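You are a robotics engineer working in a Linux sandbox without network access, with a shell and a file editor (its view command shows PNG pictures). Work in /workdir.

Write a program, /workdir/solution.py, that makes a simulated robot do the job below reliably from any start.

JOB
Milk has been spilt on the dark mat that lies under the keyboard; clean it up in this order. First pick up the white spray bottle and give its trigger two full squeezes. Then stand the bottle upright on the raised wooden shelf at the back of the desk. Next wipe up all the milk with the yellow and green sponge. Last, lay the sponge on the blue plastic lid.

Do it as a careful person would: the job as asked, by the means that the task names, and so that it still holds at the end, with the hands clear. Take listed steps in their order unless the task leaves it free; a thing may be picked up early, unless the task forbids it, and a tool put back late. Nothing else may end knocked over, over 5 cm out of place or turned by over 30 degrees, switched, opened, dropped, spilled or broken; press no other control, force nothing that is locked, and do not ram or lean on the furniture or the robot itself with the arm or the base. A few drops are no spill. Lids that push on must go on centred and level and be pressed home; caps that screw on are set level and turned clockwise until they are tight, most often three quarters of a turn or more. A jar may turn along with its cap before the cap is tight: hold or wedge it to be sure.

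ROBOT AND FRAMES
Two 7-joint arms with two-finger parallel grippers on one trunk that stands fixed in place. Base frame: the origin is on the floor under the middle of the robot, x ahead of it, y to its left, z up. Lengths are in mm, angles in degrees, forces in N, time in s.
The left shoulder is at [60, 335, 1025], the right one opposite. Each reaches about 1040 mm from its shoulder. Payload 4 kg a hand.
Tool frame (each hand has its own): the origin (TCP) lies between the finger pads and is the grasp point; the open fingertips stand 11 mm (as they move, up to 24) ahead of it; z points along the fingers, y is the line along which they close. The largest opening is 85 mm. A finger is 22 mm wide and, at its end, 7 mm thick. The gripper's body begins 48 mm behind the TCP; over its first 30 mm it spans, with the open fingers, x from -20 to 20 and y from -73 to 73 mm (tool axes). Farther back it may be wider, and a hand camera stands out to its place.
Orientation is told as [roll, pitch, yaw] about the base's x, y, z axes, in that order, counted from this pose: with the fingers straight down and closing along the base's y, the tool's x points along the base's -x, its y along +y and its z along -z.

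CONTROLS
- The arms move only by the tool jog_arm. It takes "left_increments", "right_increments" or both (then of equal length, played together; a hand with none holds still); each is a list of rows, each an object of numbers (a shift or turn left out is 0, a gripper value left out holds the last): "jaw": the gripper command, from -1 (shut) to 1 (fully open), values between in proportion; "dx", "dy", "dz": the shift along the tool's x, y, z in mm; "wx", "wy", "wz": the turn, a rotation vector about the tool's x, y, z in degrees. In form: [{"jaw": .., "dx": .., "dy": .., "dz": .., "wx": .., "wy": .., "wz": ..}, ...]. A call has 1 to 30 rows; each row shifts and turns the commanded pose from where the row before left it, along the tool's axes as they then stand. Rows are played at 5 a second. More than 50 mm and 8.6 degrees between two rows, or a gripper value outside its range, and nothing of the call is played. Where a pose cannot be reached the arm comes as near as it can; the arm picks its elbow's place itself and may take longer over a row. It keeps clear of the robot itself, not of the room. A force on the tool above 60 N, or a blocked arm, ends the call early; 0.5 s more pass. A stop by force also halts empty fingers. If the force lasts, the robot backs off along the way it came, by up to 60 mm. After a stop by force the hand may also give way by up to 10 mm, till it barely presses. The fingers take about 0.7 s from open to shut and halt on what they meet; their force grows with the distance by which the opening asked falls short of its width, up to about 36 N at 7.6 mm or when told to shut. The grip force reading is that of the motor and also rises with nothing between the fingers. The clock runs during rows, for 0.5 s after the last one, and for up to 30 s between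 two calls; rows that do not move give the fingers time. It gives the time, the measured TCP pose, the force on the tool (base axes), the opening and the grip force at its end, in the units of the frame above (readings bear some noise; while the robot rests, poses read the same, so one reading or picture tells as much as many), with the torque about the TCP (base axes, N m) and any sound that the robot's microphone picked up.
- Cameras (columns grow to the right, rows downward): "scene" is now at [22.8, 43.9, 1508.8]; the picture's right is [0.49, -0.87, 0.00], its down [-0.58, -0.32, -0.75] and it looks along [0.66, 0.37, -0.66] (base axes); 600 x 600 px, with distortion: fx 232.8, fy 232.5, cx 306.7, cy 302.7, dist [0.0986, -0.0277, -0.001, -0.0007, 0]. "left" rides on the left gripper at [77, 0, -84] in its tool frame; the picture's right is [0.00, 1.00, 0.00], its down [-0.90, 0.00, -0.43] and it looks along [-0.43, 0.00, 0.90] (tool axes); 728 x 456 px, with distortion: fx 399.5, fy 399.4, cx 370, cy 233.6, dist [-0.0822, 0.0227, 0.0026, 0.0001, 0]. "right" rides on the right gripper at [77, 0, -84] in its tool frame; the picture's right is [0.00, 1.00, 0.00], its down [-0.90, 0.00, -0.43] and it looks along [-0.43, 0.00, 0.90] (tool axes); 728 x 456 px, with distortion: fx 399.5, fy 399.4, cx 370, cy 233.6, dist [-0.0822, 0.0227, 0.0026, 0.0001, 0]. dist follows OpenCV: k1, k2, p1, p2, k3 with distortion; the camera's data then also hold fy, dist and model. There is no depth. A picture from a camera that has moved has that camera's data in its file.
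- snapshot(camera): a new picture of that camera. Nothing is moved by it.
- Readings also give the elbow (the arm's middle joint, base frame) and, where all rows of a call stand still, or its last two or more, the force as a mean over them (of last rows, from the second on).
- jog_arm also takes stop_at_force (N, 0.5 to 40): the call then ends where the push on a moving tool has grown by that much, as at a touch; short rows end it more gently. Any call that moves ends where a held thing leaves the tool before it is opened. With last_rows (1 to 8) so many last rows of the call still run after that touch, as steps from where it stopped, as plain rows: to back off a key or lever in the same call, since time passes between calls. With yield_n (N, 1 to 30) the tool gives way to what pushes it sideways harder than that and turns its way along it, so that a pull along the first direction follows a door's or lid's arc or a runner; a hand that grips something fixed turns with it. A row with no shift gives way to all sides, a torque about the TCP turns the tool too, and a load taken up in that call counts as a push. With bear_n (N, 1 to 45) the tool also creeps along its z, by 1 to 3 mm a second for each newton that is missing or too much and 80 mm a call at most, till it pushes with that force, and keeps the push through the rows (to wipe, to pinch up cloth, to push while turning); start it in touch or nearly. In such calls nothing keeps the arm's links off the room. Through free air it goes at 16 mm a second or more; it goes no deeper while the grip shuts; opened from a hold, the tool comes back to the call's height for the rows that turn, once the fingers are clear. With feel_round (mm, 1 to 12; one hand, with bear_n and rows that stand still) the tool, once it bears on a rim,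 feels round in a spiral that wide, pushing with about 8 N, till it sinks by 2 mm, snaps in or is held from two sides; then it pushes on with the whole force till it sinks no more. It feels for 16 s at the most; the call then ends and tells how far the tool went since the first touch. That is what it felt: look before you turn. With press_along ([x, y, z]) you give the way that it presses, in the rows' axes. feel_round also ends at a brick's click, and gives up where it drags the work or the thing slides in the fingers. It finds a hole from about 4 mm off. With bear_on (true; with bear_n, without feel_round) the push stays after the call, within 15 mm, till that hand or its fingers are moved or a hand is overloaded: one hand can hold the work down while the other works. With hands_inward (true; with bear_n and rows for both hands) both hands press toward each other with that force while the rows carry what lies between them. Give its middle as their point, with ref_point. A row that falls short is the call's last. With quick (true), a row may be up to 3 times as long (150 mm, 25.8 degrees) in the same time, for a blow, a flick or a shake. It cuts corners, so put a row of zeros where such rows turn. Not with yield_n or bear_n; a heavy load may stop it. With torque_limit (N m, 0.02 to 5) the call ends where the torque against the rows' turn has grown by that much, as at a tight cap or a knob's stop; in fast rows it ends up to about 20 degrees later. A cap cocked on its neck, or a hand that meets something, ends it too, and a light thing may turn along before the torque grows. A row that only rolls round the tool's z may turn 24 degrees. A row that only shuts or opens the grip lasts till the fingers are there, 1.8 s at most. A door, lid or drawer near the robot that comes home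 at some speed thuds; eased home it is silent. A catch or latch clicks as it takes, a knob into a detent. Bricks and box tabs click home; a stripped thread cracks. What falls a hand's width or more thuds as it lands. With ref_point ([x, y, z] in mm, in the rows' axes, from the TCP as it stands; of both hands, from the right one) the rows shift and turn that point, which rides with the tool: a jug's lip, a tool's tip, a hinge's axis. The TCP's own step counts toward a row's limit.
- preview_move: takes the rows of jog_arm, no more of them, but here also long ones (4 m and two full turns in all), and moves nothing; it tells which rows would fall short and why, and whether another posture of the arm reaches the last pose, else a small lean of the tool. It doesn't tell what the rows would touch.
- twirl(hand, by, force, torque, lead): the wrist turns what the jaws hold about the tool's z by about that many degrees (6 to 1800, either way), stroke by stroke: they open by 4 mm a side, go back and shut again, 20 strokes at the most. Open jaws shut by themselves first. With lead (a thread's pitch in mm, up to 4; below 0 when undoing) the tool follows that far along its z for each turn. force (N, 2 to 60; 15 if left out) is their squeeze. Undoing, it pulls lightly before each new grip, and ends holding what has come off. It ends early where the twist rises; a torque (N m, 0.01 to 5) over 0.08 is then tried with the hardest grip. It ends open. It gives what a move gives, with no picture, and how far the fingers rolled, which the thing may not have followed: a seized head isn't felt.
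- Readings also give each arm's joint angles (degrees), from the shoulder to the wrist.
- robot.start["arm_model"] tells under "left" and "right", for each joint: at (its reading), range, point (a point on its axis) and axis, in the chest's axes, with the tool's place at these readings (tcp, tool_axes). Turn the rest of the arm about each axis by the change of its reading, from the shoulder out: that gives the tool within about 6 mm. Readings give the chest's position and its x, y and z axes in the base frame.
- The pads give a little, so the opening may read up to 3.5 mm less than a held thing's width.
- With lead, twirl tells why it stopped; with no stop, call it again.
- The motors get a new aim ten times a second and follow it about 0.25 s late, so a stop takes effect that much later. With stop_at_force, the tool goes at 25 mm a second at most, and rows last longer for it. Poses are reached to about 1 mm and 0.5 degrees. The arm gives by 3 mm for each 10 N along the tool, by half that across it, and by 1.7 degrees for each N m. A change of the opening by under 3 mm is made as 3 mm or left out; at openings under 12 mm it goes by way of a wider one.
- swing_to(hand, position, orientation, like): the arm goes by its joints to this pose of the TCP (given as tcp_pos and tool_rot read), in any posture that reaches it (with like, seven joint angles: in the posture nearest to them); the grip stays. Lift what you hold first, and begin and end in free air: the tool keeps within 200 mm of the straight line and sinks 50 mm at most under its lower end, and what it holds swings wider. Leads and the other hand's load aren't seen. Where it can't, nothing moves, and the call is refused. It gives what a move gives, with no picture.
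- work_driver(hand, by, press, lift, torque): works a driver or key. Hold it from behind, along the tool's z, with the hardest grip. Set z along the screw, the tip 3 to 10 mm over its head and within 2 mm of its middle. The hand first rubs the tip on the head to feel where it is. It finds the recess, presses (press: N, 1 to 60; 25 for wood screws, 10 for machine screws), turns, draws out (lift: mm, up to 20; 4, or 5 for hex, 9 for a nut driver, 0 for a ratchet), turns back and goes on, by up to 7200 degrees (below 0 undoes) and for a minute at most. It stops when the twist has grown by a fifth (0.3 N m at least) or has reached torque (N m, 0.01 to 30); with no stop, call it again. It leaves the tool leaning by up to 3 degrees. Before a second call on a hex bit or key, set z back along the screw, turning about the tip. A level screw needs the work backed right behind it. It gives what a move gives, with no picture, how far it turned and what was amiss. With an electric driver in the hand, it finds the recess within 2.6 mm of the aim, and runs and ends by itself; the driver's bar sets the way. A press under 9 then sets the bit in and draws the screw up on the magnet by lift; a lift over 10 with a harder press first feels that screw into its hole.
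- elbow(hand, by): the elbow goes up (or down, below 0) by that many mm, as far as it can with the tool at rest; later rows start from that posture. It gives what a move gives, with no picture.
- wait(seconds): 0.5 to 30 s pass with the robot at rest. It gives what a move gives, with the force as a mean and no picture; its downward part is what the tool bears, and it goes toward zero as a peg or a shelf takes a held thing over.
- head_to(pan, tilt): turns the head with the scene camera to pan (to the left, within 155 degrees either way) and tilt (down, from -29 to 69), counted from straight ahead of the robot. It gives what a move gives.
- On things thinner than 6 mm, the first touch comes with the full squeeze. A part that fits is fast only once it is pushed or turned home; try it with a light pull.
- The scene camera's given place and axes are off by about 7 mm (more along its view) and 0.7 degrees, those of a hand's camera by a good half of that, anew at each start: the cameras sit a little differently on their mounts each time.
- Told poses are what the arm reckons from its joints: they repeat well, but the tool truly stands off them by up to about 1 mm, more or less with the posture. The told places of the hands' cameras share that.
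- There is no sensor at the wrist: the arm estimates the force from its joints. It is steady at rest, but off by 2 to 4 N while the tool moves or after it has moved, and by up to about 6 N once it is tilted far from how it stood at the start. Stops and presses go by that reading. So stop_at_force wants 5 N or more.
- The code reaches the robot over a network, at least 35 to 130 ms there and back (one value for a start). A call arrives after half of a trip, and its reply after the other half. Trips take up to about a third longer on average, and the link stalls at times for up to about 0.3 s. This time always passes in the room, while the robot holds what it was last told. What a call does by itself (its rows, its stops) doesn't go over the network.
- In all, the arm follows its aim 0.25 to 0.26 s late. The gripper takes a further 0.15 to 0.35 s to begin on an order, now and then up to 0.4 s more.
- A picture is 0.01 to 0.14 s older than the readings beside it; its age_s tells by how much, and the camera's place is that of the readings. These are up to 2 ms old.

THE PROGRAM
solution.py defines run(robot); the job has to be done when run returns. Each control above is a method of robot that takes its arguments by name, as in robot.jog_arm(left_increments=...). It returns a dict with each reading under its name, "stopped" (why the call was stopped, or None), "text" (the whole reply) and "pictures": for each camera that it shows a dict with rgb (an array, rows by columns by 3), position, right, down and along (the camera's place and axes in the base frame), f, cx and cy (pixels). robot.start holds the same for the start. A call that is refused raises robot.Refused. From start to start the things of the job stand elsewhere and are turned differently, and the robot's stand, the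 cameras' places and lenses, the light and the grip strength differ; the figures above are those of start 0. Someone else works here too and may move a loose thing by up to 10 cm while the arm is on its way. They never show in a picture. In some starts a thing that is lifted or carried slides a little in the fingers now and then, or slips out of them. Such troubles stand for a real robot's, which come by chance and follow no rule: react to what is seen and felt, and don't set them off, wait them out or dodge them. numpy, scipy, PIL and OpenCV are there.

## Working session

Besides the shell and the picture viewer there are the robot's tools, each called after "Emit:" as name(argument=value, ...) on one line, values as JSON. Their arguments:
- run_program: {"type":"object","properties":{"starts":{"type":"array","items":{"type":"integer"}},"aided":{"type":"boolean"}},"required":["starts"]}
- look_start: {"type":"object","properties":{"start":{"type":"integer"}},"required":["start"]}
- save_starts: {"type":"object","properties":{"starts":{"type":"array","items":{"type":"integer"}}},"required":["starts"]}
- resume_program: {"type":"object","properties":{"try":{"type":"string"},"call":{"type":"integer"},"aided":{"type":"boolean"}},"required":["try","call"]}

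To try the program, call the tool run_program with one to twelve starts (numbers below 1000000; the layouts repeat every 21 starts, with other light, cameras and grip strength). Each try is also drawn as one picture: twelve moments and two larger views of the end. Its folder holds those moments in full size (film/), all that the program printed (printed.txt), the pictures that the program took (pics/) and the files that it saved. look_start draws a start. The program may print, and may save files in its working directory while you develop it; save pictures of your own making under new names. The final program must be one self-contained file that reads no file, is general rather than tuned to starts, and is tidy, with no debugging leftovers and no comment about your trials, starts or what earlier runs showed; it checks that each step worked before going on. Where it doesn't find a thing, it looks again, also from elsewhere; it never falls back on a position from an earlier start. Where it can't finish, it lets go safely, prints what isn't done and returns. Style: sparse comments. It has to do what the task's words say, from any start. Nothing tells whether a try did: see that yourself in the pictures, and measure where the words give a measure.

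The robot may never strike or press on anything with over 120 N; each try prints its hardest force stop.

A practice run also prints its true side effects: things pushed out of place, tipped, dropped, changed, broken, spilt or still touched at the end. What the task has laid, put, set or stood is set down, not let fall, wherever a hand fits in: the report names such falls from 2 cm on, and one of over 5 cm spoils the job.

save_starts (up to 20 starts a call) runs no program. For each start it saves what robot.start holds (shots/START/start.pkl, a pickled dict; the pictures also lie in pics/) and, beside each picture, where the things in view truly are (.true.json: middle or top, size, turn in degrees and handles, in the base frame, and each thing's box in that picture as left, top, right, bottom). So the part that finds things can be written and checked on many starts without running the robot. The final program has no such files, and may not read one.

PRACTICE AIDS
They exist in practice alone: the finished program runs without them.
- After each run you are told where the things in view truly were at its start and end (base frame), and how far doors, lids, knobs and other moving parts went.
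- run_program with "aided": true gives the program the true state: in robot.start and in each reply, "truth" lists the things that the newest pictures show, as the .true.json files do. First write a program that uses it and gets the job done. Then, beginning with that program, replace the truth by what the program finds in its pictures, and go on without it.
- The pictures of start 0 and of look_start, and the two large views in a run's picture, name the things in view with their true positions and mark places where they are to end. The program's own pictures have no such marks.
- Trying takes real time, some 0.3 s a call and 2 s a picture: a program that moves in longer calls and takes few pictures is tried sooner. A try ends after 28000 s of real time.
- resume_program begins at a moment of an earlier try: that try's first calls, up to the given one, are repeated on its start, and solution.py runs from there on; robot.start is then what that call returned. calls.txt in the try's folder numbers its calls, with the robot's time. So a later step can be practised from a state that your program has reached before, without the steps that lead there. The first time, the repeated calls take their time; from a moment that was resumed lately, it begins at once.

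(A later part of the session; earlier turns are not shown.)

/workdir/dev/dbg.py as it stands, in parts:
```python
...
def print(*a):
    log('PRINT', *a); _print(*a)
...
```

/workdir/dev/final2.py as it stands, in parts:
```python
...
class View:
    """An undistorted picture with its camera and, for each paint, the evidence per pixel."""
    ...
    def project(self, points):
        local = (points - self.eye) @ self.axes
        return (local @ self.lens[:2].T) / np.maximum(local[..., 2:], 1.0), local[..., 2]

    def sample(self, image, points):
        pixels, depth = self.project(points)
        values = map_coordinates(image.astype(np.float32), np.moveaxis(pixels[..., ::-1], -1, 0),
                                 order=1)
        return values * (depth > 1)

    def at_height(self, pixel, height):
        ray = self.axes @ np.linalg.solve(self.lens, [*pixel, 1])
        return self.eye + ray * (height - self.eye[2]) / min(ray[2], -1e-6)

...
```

View /workdir/pics/m.png

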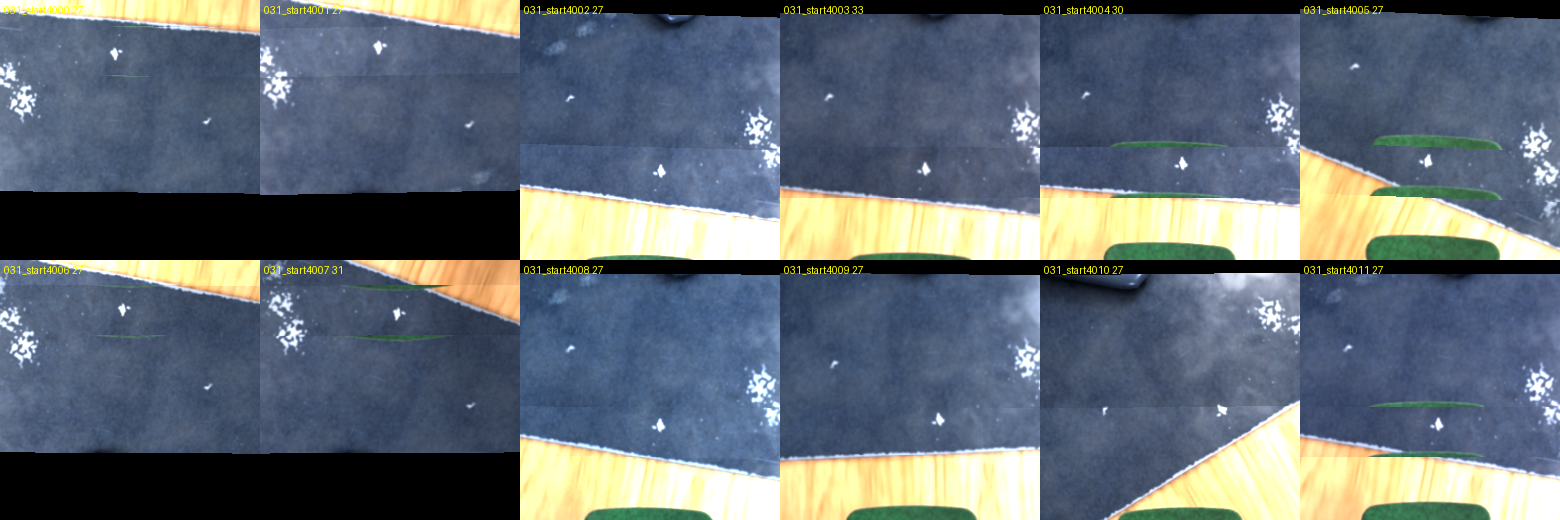

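View /workdir/runs/031_start4009/film.png

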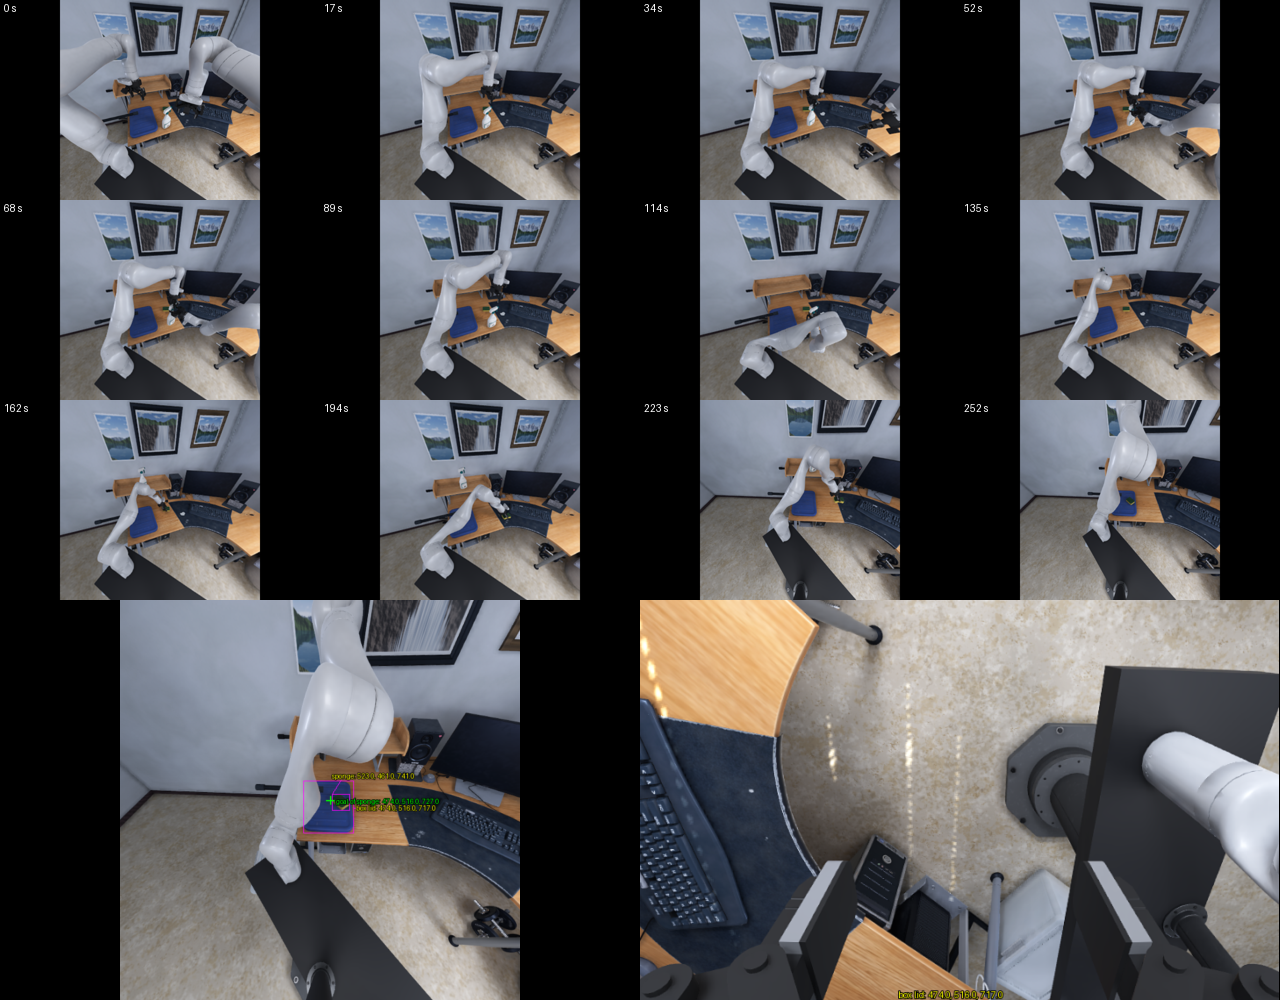

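Emit:
run_program(starts=[4012,4013,4014,4015,4016,4017,4018,4019,4020,4021,4022,4023])

```text
start 4012: the program ran to its end; ended at 235 s after 124 calls; force stops 0; side effects: none; picture: runs/032_start4012/film.png
truly, at the start (base frame, mm): spray bottle middle [761.0, 371.0, 840.0], turned 156.0 degrees; spray bottle trigger middle [794.0, 356.0, 930.0], turned to -0.0 degrees (shut 0.0, open 20.0); desk shelf top [884.0, 686.0, 915.0], turned -45.0 degrees; sponge middle [623.0, 179.0, 721.0]; box lid middle [509.0, 481.0, 717.0], turned 45.0 degrees
truly, at the end (base frame, mm): spray bottle middle [842.0, 654.0, 1050.0], turned 165.0 degrees; spray bottle trigger middle [878.0, 645.0, 1140.0], turned to -0.0 degrees (shut 0.0, open 20.0); sponge middle [559.0, 429.0, 742.0]; box lid middle [509.0, 481.0, 717.0], turned 45.0 degrees
truly, parts that move: spray bottle trigger turns from 0 (shut) to 20 (open) degrees: -0 at the start, -0 to 20 on the way, -0 at the end; loudspeaker volume knob turns from 0 (shut) to 270 (open) degrees: 0 at the start, 0 to 0 on the way, 0 at the end; control key slides from 0 (shut) to 4 (open) mm: -0 at the start, -0 to -0 on the way, -0 at the end; shift key slides from 0 (shut) to 4 (open) mm: -0 at the start, -0 to -0 on the way, -0 at the end; function key slides from 0 (shut) to 4 (open) mm: -0 at the start, -0 to -0 on the way, -0 at the end; caps lock key slides from 0 (shut) to 4 (open) mm: -0 at the start, -0 to -0 on the way, -0 at the end; tab key slides from 0 (shut) to 4 (open) mm: -0 at the start, -0 to -0 on the way, -0 at the end; alt key slides from 0 (shut) to 4 (open) mm: -0 at the start, -0 to -0 on the way, -0 at the end

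start 4013: the program ran to its end; ended at 229 s after 131 calls; force stops 0; side effects: none; picture: runs/032_start4013/film.png
truly, at the start (base frame, mm): spray bottle middle [658.0, 218.0, 840.0], turned 97.0 degrees; spray bottle trigger middle [662.0, 182.0, 930.0], turned to -0.0 degrees (shut 0.0, open 20.0); sponge middle [537.0, 89.0, 721.0]; box lid middle [474.0, 445.0, 717.0], turned 45.0 degrees
truly, at the end (base frame, mm): spray bottle middle [838.0, 660.0, 1050.0], turned 167.0 degrees; spray bottle trigger middle [873.0, 652.0, 1140.0], turned to -0.0 degrees (shut 0.0, open 20.0); desk shelf top [849.0, 651.0, 915.0], turned -45.0 degrees; sponge middle [521.0, 399.0, 741.0]; box lid middle [474.0, 445.0, 717.0], turned 45.0 degrees
truly, parts that move: spray bottle trigger turns from 0 (shut) to 20 (open) degrees: -0 at the start, -0 to 20 on the way, -0 at the end; loudspeaker volume knob turns from 0 (shut) to 270 (open) degrees: 0 at the start, 0 to 0 on the way, 0 at the end; control key slides from 0 (shut) to 4 (open) mm: -0 at the start, -0 to -0 on the way, -0 at the end; shift key slides from 0 (shut) to 4 (open) mm: -0 at the start, -0 to -0 on the way, -0 at the end; function key slides from 0 (shut) to 4 (open) mm: -0 at the start, -0 to -0 on the way, -0 at the end; caps lock key slides from 0 (shut) to 4 (open) mm: -0 at the start, -0 to -0 on the way, -0 at the end; tab key slides from 0 (shut) to 4 (open) mm: -0 at the start, -0 to -0 on the way, -0 at the end; tick key slides from 0 (shut) to 4 (open) mm: -0 at the start, -0 to -0 on the way, -0 at the end

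start 4014: the program ran to its end; ended at 264 s after 148 calls; force stops 0; side effects: none; picture: runs/032_start4014/film.png
truly, at the start (base frame, mm): spray bottle middle [839.0, 370.0, 840.0], turned 44.0 degrees; spray bottle trigger middle [812.0, 344.0, 930.0], turned to -0.0 degrees (shut 0.0, open 20.0); desk shelf top [884.0, 615.0, 915.0], turned -45.0 degrees; sponge middle [618.0, 115.0, 721.0]; box lid middle [509.0, 410.0, 717.0], turned 45.0 degrees
truly, at the end (base frame, mm): spray bottle middle [877.0, 621.0, 1050.0], turned 104.0 degrees; spray bottle trigger middle [886.0, 586.0, 1140.0], turned to -0.0 degrees (shut 0.0, open 20.0); desk shelf top [884.0, 615.0, 915.0], turned -45.0 degrees; sponge middle [509.0, 362.0, 741.0]; box lid middle [509.0, 410.0, 717.0], turned 45.0 degrees
truly, parts that move: spray bottle trigger turns from 0 (shut) to 20 (open) degrees: -0 at the start, -0 to 20 on the way, -0 at the end; loudspeaker volume knob turns from 0 (shut) to 270 (open) degrees: 0 at the start, 0 to 0 on the way, 0 at the end; control key slides from 0 (shut) to 4 (open) mm: -0 at the start, -0 to -0 on the way, -0 at the end; function key slides from 0 (shut) to 4 (open) mm: -0 at the start, -0 to -0 on the way, -0 at the end; shift key slides from 0 (shut) to 4 (open) mm: -0 at the start, -0 to -0 on the way, -0 at the end; alt key slides from 0 (shut) to 4 (open) mm: -0 at the start, -0 to -0 on the way, -0 at the end; caps lock key slides from 0 (shut) to 4 (open) mm: -0 at the start, -0 to -0 on the way, -0 at the end; letter z key slides from 0 (shut) to 4 (open) mm: -0 at the start, -0 to -0 on the way, -0 at the end

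start 4015: the program ran to its end; ended at 259 s after 143 calls; force stops 0; side effects: none; picture: runs/032_start4015/film.png
truly, at the start (base frame, mm): spray bottle middle [579.0, 220.0, 840.0], turned 132.0 degrees; spray bottle trigger middle [603.0, 193.0, 930.0], turned to -0.0 degrees (shut 0.0, open 20.0); desk shelf top [848.0, 651.0, 915.0], turned -45.0 degrees; sponge middle [749.0, 262.0, 721.0]; box lid middle [474.0, 446.0, 717.0], turned 45.0 degrees
truly, at the end (base frame, mm): spray bottle middle [837.0, 665.0, 1050.0], turned -175.0 degrees; spray bottle trigger middle [874.0, 668.0, 1140.0], turned to -0.0 degrees (shut 0.0, open 20.0); desk shelf top [848.0, 651.0, 915.0], turned -45.0 degrees; sponge middle [506.0, 435.0, 741.0]; box lid middle [474.0, 446.0, 717.0], turned 45.0 degrees
truly, parts that move: spray bottle trigger turns from 0 (shut) to 20 (open) degrees: -0 at the start, -0 to 20 on the way, -0 at the end; space key slides from 0 (shut) to 4 (open) mm: -0 at the start, -0 to -0 on the way, -0 at the end; alt key slides from 0 (shut) to 4 (open) mm: -0 at the start, -0 to -0 on the way, -0 at the end; second alt key slides from 0 (shut) to 4 (open) mm: -0 at the start, -0 to -0 on the way, -0 at the end; function key slides from 0 (shut) to 4 (open) mm: -0 at the start, -0 to -0 on the way, -0 at the end; letter b key slides from 0 (shut) to 4 (open) mm: -0 at the start, -0 to -0 on the way, -0 at the end; letter n key slides from 0 (shut) to 4 (open) mm: -0 at the start, -0 to -0 on the way, -0 at the end; letter v key slides from 0 (shut) to 4 (open) mm: -0 at the start, -0 to -0 on the way, -0 at the end

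start 4016: the program ran to its end; ended at 266 s after 142 calls; force stops 0; side effects: none; picture: runs/032_start4016/film.png
truly, at the start (base frame, mm): spray bottle middle [358.0, -789.0, 840.0], turned 99.0 degrees; desk shelf top [686.0, -884.0, 915.0], turned -135.0 degrees; sponge middle [226.0, -561.0, 721.0]; box lid middle [481.0, -509.0, 717.0], turned -45.0 degrees
truly, at the end (base frame, mm): spray bottle middle [685.0, -880.0, 1050.0], turned 94.0 degrees; spray bottle trigger middle [688.0, -916.0, 1140.0], turned to -0.0 degrees (shut 0.0, open 20.0); sponge middle [405.0, -536.0, 741.0]; box lid middle [481.0, -509.0, 717.0], turned -45.0 degrees
truly, parts that move: spray bottle trigger turns from 0 (shut) to 20 (open) degrees: -0 at the start, -0 to 20 on the way, -0 at the end; loudspeaker volume knob turns from 0 (shut) to 270 (open) degrees: 0 at the start, 0 to 0 on the way, 0 at the end; control key slides from 0 (shut) to 4 (open) mm: -0 at the start, -0 to -0 on the way, -0 at the end; shift key slides from 0 (shut) to 4 (open) mm: -0 at the start, -0 to -0 on the way, -0 at the end; function key slides from 0 (shut) to 4 (open) mm: -0 at the start, -0 to -0 on the way, -0 at the end; caps lock key slides from 0 (shut) to 4 (open) mm: -0 at the start, -0 to -0 on the way, -0 at the end; tab key slides from 0 (shut) to 4 (open) mm: -0 at the start, -0 to -0 on the way, -0 at the end; alt key slides from 0 (shut) to 4 (open) mm: -0 at the start, -0 to -0 on the way, -0 at the end

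start 4017: the program ran to its end; ended at 238 s after 132 calls; force stops 0; side effects: none; picture: runs/032_start4017/film.png
truly, at the start (base frame, mm): spray bottle middle [409.0, -844.0, 840.0], turned -163.0 degrees; spray bottle trigger middle [444.0, -833.0, 930.0], turned to -0.0 degrees (shut 0.0, open 20.0); desk shelf top [686.0, -884.0, 915.0], turned -135.0 degrees; sponge middle [187.0, -536.0, 721.0]; box lid middle [481.0, -509.0, 717.0], turned -45.0 degrees
truly, at the end (base frame, mm): spray bottle middle [692.0, -873.0, 1050.0], turned 95.0 degrees; spray bottle trigger middle [695.0, -909.0, 1140.0], turned to -0.0 degrees (shut 0.0, open 20.0); desk shelf top [686.0, -884.0, 915.0], turned -135.0 degrees; sponge middle [403.0, -535.0, 742.0]; box lid middle [481.0, -509.0, 717.0], turned -45.0 degrees
truly, parts that move: spray bottle trigger turns from 0 (shut) to 20 (open) degrees: -0 at the start, -0 to 20 on the way, -0 at the end; loudspeaker volume knob turns from 0 (shut) to 270 (open) degrees: 0 at the start, 0 to 0 on the way, 0 at the end; control key slides from 0 (shut) to 4 (open) mm: -0 at the start, -0 to -0 on the way, -0 at the end; shift key slides from 0 (shut) to 4 (open) mm: -0 at the start, -0 to -0 on the way, -0 at the end; function key slides from 0 (shut) to 4 (open) mm: -0 at the start, -0 to -0 on the way, -0 at the end; letter a key slides from 0 (shut) to 4 (open) mm: -0 at the start, -0 to -0 on the way, -0 at the end; letter z key slides from 0 (shut) to 4 (open) mm: -0 at the start, -0 to -0 on the way, -0 at the end; letter q key slides from 0 (shut) to 4 (open) mm: -0 at the start, -0 to -0 on the way, -0 at the end

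start 4018: the program ran to its end; ended at 255 s after 137 calls; force stops 0; side effects: none; picture: runs/032_start4018/film.png
truly, at the start (base frame, mm): spray bottle middle [684.0, 253.0, 840.0], turned 43.0 degrees; spray bottle trigger middle [657.0, 228.0, 930.0], turned to -0.0 degrees (shut 0.0, open 20.0); desk shelf top [884.0, 686.0, 915.0], turned -45.0 degrees; sponge middle [579.0, 155.0, 721.0]; box lid middle [509.0, 481.0, 717.0], turned 45.0 degrees
truly, at the end (base frame, mm): spray bottle middle [842.0, 685.0, 1050.0], turned 150.0 degrees; spray bottle trigger middle [874.0, 666.0, 1140.0], turned to -0.0 degrees (shut 0.0, open 20.0); sponge middle [556.0, 449.0, 741.0]; box lid middle [509.0, 481.0, 717.0], turned 45.0 degrees
truly, parts that move: spray bottle trigger turns from 0 (shut) to 20 (open) degrees: -0 at the start, -0 to 20 on the way, -0 at the end; control key slides from 0 (shut) to 4 (open) mm: -0 at the start, -0 to -0 on the way, -0 at the end; loudspeaker volume knob turns from 0 (shut) to 270 (open) degrees: 0 at the start, 0 to 0 on the way, 0 at the end; alt key slides from 0 (shut) to 4 (open) mm: -0 at the start, -0 to -0 on the way, -0 at the end; space key slides from 0 (shut) to 4 (open) mm: -0 at the start, -0 to -0 on the way, -0 at the end; function key slides from 0 (shut) to 4 (open) mm: -0 at the start, -0 to -0 on the way, -0 at the end; second alt key slides from 0 (shut) to 4 (open) mm: -0 at the start, -0 to -0 on the way, -0 at the end; shift key slides from 0 (shut) to 4 (open) mm: -0 at the start, -0 to -0 on the way, -0 at the end

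start 4019: the program ran to its end; ended at 257 s after 134 calls; force stops 0; side effects: none; picture: runs/032_start4019/film.png
truly, at the start (base frame, mm): spray bottle middle [694.0, 268.0, 840.0], turned -48.0 degrees; spray bottle trigger middle [669.0, 295.0, 930.0], turned to -0.0 degrees (shut 0.0, open 20.0); sponge middle [627.0, 80.0, 721.0]; box lid middle [509.0, 410.0, 717.0], turned 45.0 degrees
truly, at the end (base frame, mm): spray bottle middle [863.0, 611.0, 1050.0], turned 130.0 degrees; spray bottle trigger middle [886.0, 583.0, 1140.0], turned to -0.0 degrees (shut 0.0, open 20.0); sponge middle [560.0, 365.0, 741.0]; box lid middle [509.0, 410.0, 717.0], turned 45.0 degrees
truly, parts that move: spray bottle trigger turns from 0 (shut) to 20 (open) degrees: -0 at the start, -0 to 20 on the way, -0 at the end; loudspeaker volume knob turns from 0 (shut) to 270 (open) degrees: 0 at the start, 0 to 0 on the way, 0 at the end; control key slides from 0 (shut) to 4 (open) mm: -0 at the start, -0 to -0 on the way, -0 at the end; shift key slides from 0 (shut) to 4 (open) mm: -0 at the start, -0 to -0 on the way, -0 at the end; function key slides from 0 (shut) to 4 (open) mm: -0 at the start, -0 to -0 on the way, -0 at the end; caps lock key slides from 0 (shut) to 4 (open) mm: -0 at the start, -0 to -0 on the way, -0 at the end; alt key slides from 0 (shut) to 4 (open) mm: -0 at the start, -0 to -0 on the way, -0 at the end; letter z key slides from 0 (shut) to 4 (open) mm: -0 at the start, -0 to -0 on the way, -0 at the end

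start 4020: the program ran to its end; ended at 260 s after 149 calls; force stops 0; side effects: none; picture: runs/032_start4020/film.png
truly, at the start (base frame, mm): spray bottle middle [710.0, 272.0, 840.0], turned -9.0 degrees; spray bottle trigger middle [674.0, 278.0, 930.0], turned to -0.0 degrees (shut 0.0, open 20.0); sponge middle [560.0, 163.0, 721.0]; box lid middle [509.0, 410.0, 717.0], turned 45.0 degrees
truly, at the end (base frame, mm): spray bottle middle [869.0, 620.0, 1050.0], turned 111.0 degrees; spray bottle trigger middle [881.0, 585.0, 1140.0], turned to -0.0 degrees (shut 0.0, open 20.0); desk shelf top [884.0, 616.0, 915.0], turned -45.0 degrees; sponge middle [536.0, 386.0, 741.0]; box lid middle [509.0, 410.0, 717.0], turned 45.0 degrees
truly, parts that move: spray bottle trigger turns from 0 (shut) to 20 (open) degrees: -0 at the start, -0 to 20 on the way, -0 at the end; loudspeaker volume knob turns from 0 (shut) to 270 (open) degrees: 0 at the start, 0 to 0 on the way, 0 at the end; control key slides from 0 (shut) to 4 (open) mm: -0 at the start, -0 to -0 on the way, -0 at the end; shift key slides from 0 (shut) to 4 (open) mm: -0 at the start, -0 to -0 on the way, -0 at the end; function key slides from 0 (shut) to 4 (open) mm: -0 at the start, -0 to -0 on the way, -0 at the end; caps lock key slides from 0 (shut) to 4 (open) mm: -0 at the start, -0 to -0 on the way, -0 at the end; alt key slides from 0 (shut) to 4 (open) mm: -0 at the start, -0 to -0 on the way, -0 at the end; space key slides from 0 (shut) to 4 (open) mm: -0 at the start, -0 to -0 on the way, -0 at the end

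start 4021: the program ran to its end; ended at 237 s after 125 calls; force stops 0; side effects: none; picture: runs/032_start4021/film.png
truly, at the start (base frame, mm): spray bottle middle [769.0, 514.0, 840.0], turned -166.0 degrees; spray bottle trigger middle [804.0, 523.0, 930.0], turned to -0.0 degrees (shut 0.0, open 20.0); desk shelf top [813.0, 827.0, 915.0], turned -45.0 degrees; sponge middle [706.0, 371.0, 721.0]; box lid middle [438.0, 622.0, 717.0], turned 45.0 degrees
truly, at the end (base frame, mm): spray bottle middle [789.0, 824.0, 1050.0], turned -133.0 degrees; sponge middle [438.0, 572.0, 741.0]; box lid middle [438.0, 622.0, 717.0], turned 45.0 degrees
truly, parts that move: spray bottle trigger turns from 0 (shut) to 20 (open) degrees: -0 at the start, -0 to 20 on the way, -0 at the end; loudspeaker volume knob turns from 0 (shut) to 270 (open) degrees: 0 at the start, 0 to 0 on the way, 0 at the end; control key slides from 0 (shut) to 4 (open) mm: -0 at the start, -0 to -0 on the way, -0 at the end; shift key slides from 0 (shut) to 4 (open) mm: -0 at the start, -0 to -0 on the way, -0 at the end; function key slides from 0 (shut) to 4 (open) mm: -0 at the start, -0 to -0 on the way, -0 at the end; caps lock key slides from 0 (shut) to 4 (open) mm: -0 at the start, -0 to -0 on the way, -0 at the end; tab key slides from 0 (shut) to 4 (open) mm: -0 at the start, -0 to -0 on the way, -0 at the end; tick key slides from 0 (shut) to 4 (open) mm: -0 at the start, -0 to -0 on the way, -0 at the end

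start 4022: the program ran to its end; ended at 232 s after 127 calls; force stops 0; side effects: none; picture: runs/032_start4022/film.png
truly, at the start (base frame, mm): spray bottle middle [658.0, 346.0, 840.0], turned 90.0 degrees; spray bottle trigger middle [658.0, 310.0, 930.0], turned to -0.0 degrees (shut 0.0, open 20.0); desk shelf top [848.0, 722.0, 915.0], turned -45.0 degrees; sponge middle [537.0, 232.0, 721.0]; box lid middle [474.0, 516.0, 717.0], turned 45.0 degrees
truly, at the end (base frame, mm): spray bottle middle [788.0, 786.0, 1050.0], turned -156.0 degrees; sponge middle [520.0, 469.0, 741.0]; box lid middle [474.0, 516.0, 717.0], turned 45.0 degrees
truly, parts that move: spray bottle trigger turns from 0 (shut) to 20 (open) degrees: -0 at the start, -0 to 20 on the way, -0 at the end; loudspeaker volume knob turns from 0 (shut) to 270 (open) degrees: 0 at the start, 0 to 0 on the way, 0 at the end; control key slides from 0 (shut) to 4 (open) mm: -0 at the start, -0 to -0 on the way, -0 at the end; shift key slides from 0 (shut) to 4 (open) mm: -0 at the start, -0 to -0 on the way, -0 at the end; function key slides from 0 (shut) to 4 (open) mm: -0 at the start, -0 to -0 on the way, -0 at the end; alt key slides from 0 (shut) to 4 (open) mm: -0 at the start, -0 to -0 on the way, -0 at the end; caps lock key slides from 0 (shut) to 4 (open) mm: -0 at the start, -0 to -0 on the way, -0 at the end; letter z key slides from 0 (shut) to 4 (open) mm: -0 at the start, -0 to -0 on the way, -0 at the end

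start 4023: the program ran to its end; ended at 275 s after 146 calls; force stops 0; side effects: none; picture: runs/032_start4023/film.png
truly, at the start (base frame, mm): spray bottle middle [516.0, 177.0, 840.0], turned -19.0 degrees; spray bottle trigger middle [481.0, 189.0, 930.0], turned to -0.0 degrees (shut 0.0, open 20.0); desk shelf top [848.0, 651.0, 915.0], turned -45.0 degrees; sponge middle [634.0, 297.0, 721.0]; box lid middle [474.0, 446.0, 717.0], turned 45.0 degrees
truly, at the end (base frame, mm): sponge middle [524.0, 395.0, 741.0]; box lid middle [474.0, 446.0, 717.0], turned 45.0 degrees
truly, parts that move: spray bottle trigger turns from 0 (shut) to 20 (open) degrees: -0 at the start, -0 to 20 on the way, -0 at the end; menu key slides from 0 (shut) to 4 (open) mm: -0 at the start, -0 to -0 on the way, -0 at the end; second alt key slides from 0 (shut) to 4 (open) mm: -0 at the start, -0 to -0 on the way, -0 at the end; second control key slides from 0 (shut) to 4 (open) mm: -0 at the start, -0 to -0 on the way, -0 at the end; back arrow key slides from 0 (shut) to 4 (open) mm: -0 at the start, -0 to -0 on the way, -0 at the end; down arrow key slides from 0 (shut) to 4 (open) mm: -0 at the start, -0 to -0 on the way, -0 at the end; second shift key slides from 0 (shut) to 4 (open) mm: -0 at the start, -0 to -0 on the way, -0 at the end; slash key slides from 0 (shut) to 4 (open) mm: -0 at the start, -0 to -0 on the way, -0 at the end
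```

```bash
cd /workdir; python3 dev/verify.py 032; cat runs/032_*/printed.txt; ls runs/032_start4023/film; head -c 1500 runs/032_start4023/calls.txt; ls runs/032_start4023/pics | tail -12
```

```text
12
00_0s.png
01_16s.png
02_35s.png
03_63s.png
04_81s.png
05_101s.png
06_122s.png
07_147s.png
08_176s.png
09_224s.png
10_251s.png
11_275s.png
1 5.7 s jog_arm
2 8.5 s swing_to
3 11.3 s swing_to
4 14.0 s swing_to
5 15.4 s jog_arm
6 16.5 s wait
7 16.6 s snapshot
8 23.6 s jog_arm
9 25.4 s jog_arm
10 26.5 s wait
11 26.6 s snapshot
12 28.2 s jog_arm
13 29.3 s wait
14 29.4 s snapshot
15 30.5 s jog_arm
16 32.5 s jog_arm
17 35.4 s jog_arm
18 36.8 s jog_arm
19 43.6 s jog_arm
20 44.8 s jog_arm
21 48.6 s swing_to
22 51.7 s swing_to
23 54.7 s swing_to
24 57.7 s swing_to
25 58.9 s jog_arm
26 61.1 s jog_arm
27 61.9 s jog_arm
28 63.0 s wait
29 63.1 s snapshot
30 64.4 s jog_arm
31 65.5 s wait
32 65.6 s snapshot
33 67.5 s jog_arm
34 69.8 s jog_arm
35 71.7 s jog_arm
36 73.5 s jog_arm
37 75.4 s jog_arm
38 77.2 s jog_arm
39 79.4 s jog_arm
40 81.3 s jog_arm
41 83.1 s jog_arm
42 85.8 s jog_arm
43 87.6 s jog_arm
44 89.4 s jog_arm
45 91.4 s jog_arm
46 92.5 s wait
47 92.6 s snapshot
48 95.5 s swing_to
49 98.2 s swing_to
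50 101.0 s swing_to
51 103.7 s swing_to
52 106.5 s swing_to
53 107.3 s jog_arm
54 108.8 s jog_arm
55 111.4 s jog_arm
56 114.5 s jog_arm
57 115.8 s jog_arm
58 118.6 s jog_arm
59 120.4 s jog_arm
60 121.5 s wait
61 121.6 s snapshot
62 124.8 s swing_to
63 127.7 s swing_to
64 130.6 s swing_to
65 133.4 s swing_to
66 134.7 s jog_arm
67 136.8 s jog_arm
68 137.9 s wait
69 138.1 s snapshot
70 139.7 s jog_arm
71 140.8 s wait
72 140.9 s snapshot
73 142.1 s jog_arm
74 144.1 s jog_arm
75 147.1 s jog_arm
76 148.7 s jog_arm
77 151.7 s jog_arm
78 157.9 s jog_arm
79 162.4 s jog_arm
80 164.8 s jog_arm
81 166.3 s jog_arm
82 168.5 s jog_arm
83 1158_left.json
158_left.png
160_left.json
160_left.png
164_scene.json
164_scene.png
172_left.json
172_left.png
174_left.json
174_left.png
177_scene.json
177_scene.png
```

View /workdir/pics/m.png

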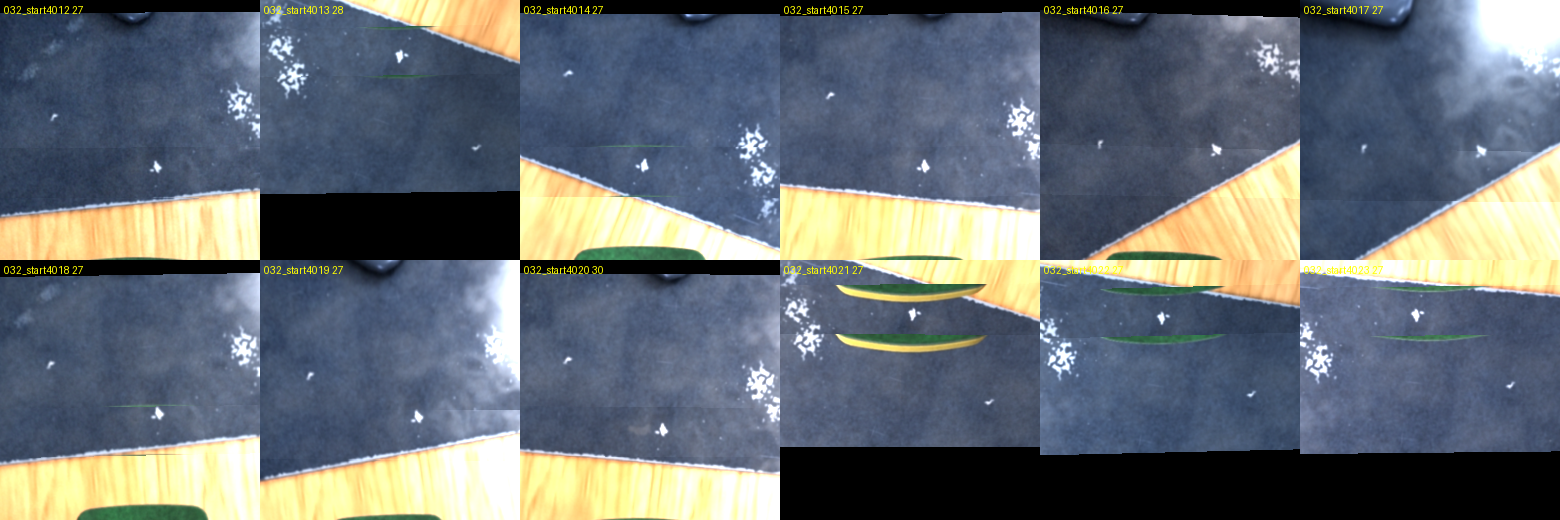

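View /workdir/runs/032_start4023/film.png

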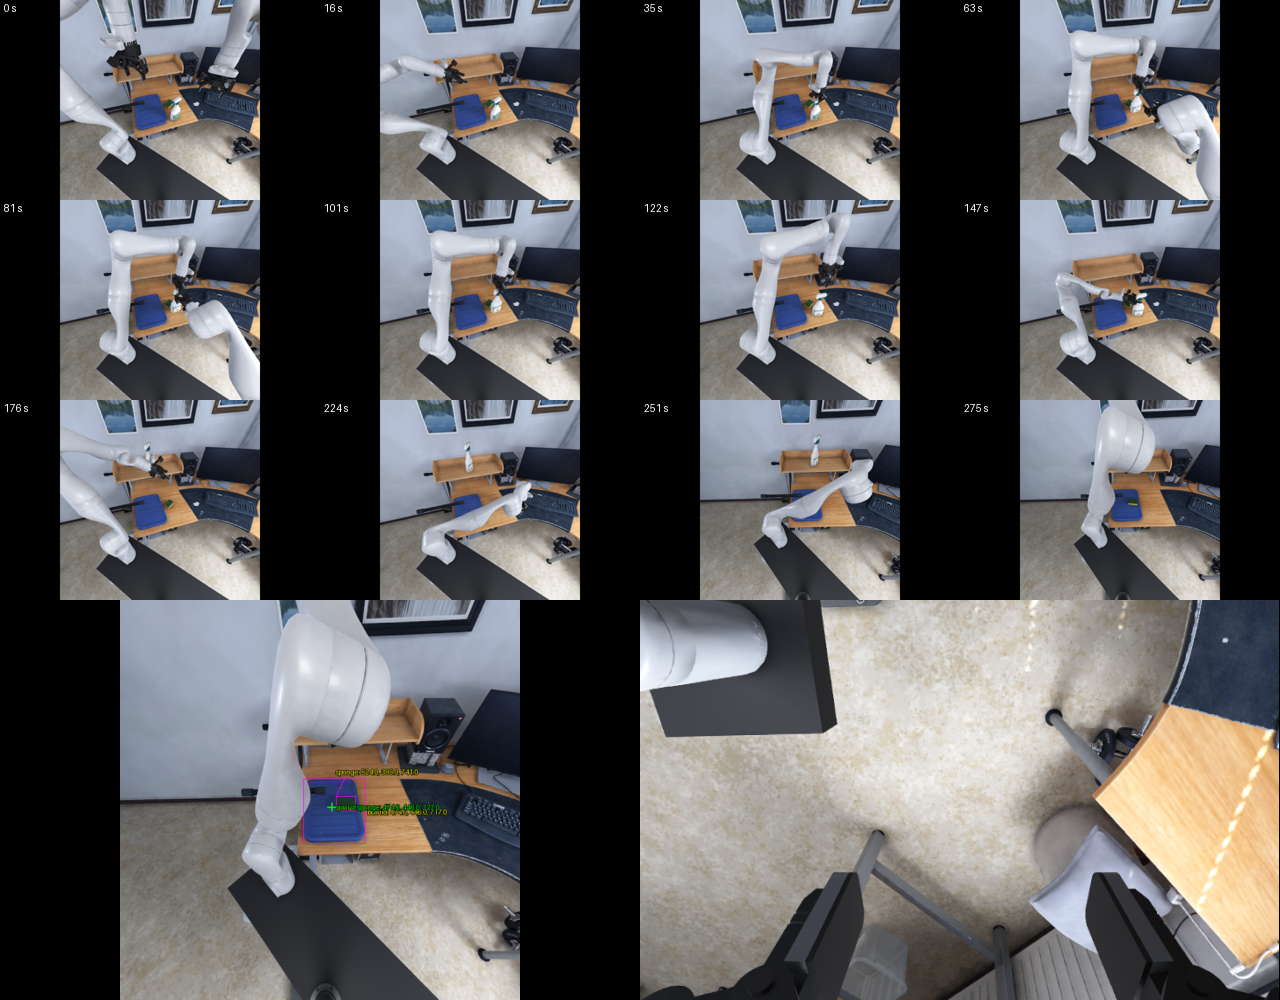

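```bash
cd /workdir; cat > dev/verify2.py <<'E'
import glob, json, sys, numpy as np
from PIL import Image, ImageDraw
import importlib.util
spec=importlib.util.spec_from_file_location('s','/workdir/dev/final2.py'); S=importlib.util.module_from_spec(spec); spec.loader.exec_module(S)
def load(p):
    d=json.load(open(p[:-4]+'.json')); d['rgb']=np.array(Image.open(p).convert('RGB')); return d
rows=[]
for r in sys.argv[1:]:
    ps=sorted(glob.glob(f'/workdir/runs/{r}/pics/*.png')); row=[]
    v=S.View(load(ps[-6])); c=v.at_height((366,125),706)
    f=v.axes[:,2].copy(); f[2]=0; f/=np.linalg.norm(f); l=np.array([-f[1],f[0],0])
    a,b=np.meshgrid(np.arange(90,-130,-.5),np.arange(120,-120,-.5),indexing='ij')
    pts=c+a[...,None]*f+b[...,None]*l
    for k in (-14,-11,-8):
        vs=[S.View(load(p)) for p in ps[k:k+3]]
        out=np.zeros(a.shape+(3,))
        for w in vs:
            px,_=w.project(pts); ok=(px[...,1]<160)&(px[...,1]>3)&(px[...,0]>3)&(px[...,0]<724)
            ok|=(out.sum(-1)==0)&(w is vs[0])
            im=np.stack([w.sample(w.rgb[...,j],pts) for j in range(3)],-1)
            out[ok]=im[ok]
        im=Image.fromarray(np.clip(out*2,0,255).astype(np.uint8)); ImageDraw.Draw(im).text((4,4),r+' '+ps[k].split('/')[-1],fill=(255,255,0)); row.append(np.array(im))
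    rows.append(np.hstack(row))
Image.fromarray(np.vstack(rows)).save('/workdir/pics/m.png')
E
python3 dev/verify2.py 032_start4020 031_start4004
```

```text
(no output)
```

View /workdir/pics/m.png

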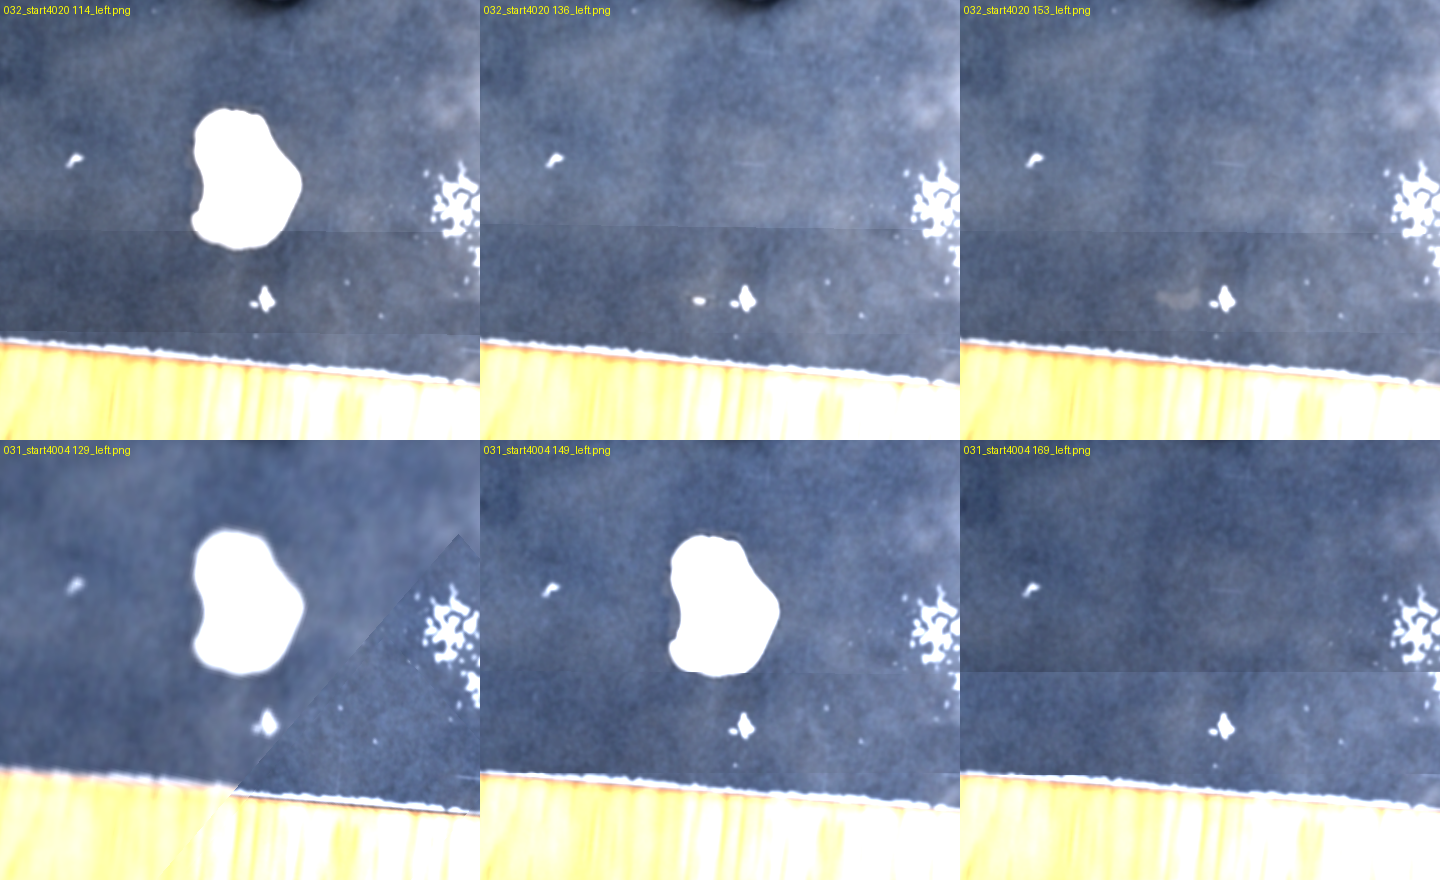

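```bash
cd /workdir; cat > dev/diffall.py <<'E'
import glob, json, sys, numpy as np, cv2
from PIL import Image, ImageDraw
import importlib.util
spec=importlib.util.spec_from_file_location('s','/workdir/dev/final2.py'); S=importlib.util.module_from_spec(spec); spec.loader.exec_module(S)
def load(p):
    d=json.load(open(p[:-4]+'.json')); d['rgb']=np.array(Image.open(p).convert('RGB')); return d
tiles=[]
for r in sorted(sum([glob.glob(f'/workdir/runs/{t}*') for t in sys.argv[1:]],[])):
    ps=sorted(glob.glob(f'{r}/pics/*.png'))
    pos=[np.array(json.load(open(p[:-4]+'.json'))['position']) for p in ps]
    first=next(k for k in range(len(ps)-7) if np.linalg.norm(pos[k]-pos[-8])<6 and np.linalg.norm(pos[k+2]-pos[-6])<6)
    A=[S.View(load(p)) for p in ps[-8:-5]]; B=[S.View(load(p)) for p in ps[first:first+3]]
    v=A[-1]; c=v.at_height((366,125),706)
    f=v.axes[:,2].copy(); f[2]=0; f/=np.linalg.norm(f); l=np.array([-f[1],f[0],0])
    a,b=np.meshgrid(np.arange(110,-130,-1.),np.arange(130,-130,-1.),indexing='ij')
    pts=c+a[...,None]*f+b[...,None]*l
    tot=np.zeros(a.shape); n=np.zeros(a.shape); wet=np.zeros(a.shape,bool)
    for x,y in zip(A,B):
        def ok(w):
            sp=(w.paint['green']|w.paint['yellow']); sp[:120]=0
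            sp=cv2.morphologyEx(sp.astype(np.uint8),cv2.MORPH_OPEN,np.ones((7,7),np.uint8))
            cut=np.argmax(sp[:,250:480].any(1)) if sp[:,250:480].any() else 200
            px,_=w.project(pts); return (px[...,1]<cut-6)&(px[...,1]>6)&(px[...,0]>6)&(px[...,0]<720)
        m=ok(x)&ok(y)
        ia,ib=x.sample(x.rgb[...,0],pts),y.sample(y.rgb[...,0],pts)
        dark=m&(ib<70)
        if dark.sum()<200: continue
        g=np.median(cv2.blur(ib,(9,9))[dark]/np.maximum(cv2.blur(ia,(9,9))[dark],1))
        tot+=np.where(m,ia*g-ib,0); n+=m
    d=cv2.blur(np.clip(tot/np.maximum(n,1),-15,15),(5,5))
    im=Image.fromarray(np.where(n>0,np.clip(110+d*16,0,255),0).astype(np.uint8)).convert('RGB')
    ImageDraw.Draw(im).text((4,4),r.split('/')[-1],fill=(255,255,0)); tiles.append(im)
W=Image.new('RGB',(260*6,240*((len(tiles)+5)//6)))
for k,t in enumerate(tiles): W.paste(t,((k%6)*260,(k//6)*240))
W.save('/workdir/pics/m.png'); print(len(tiles))
E
python3 dev/diffall.py 031 032
```

```text
24
```

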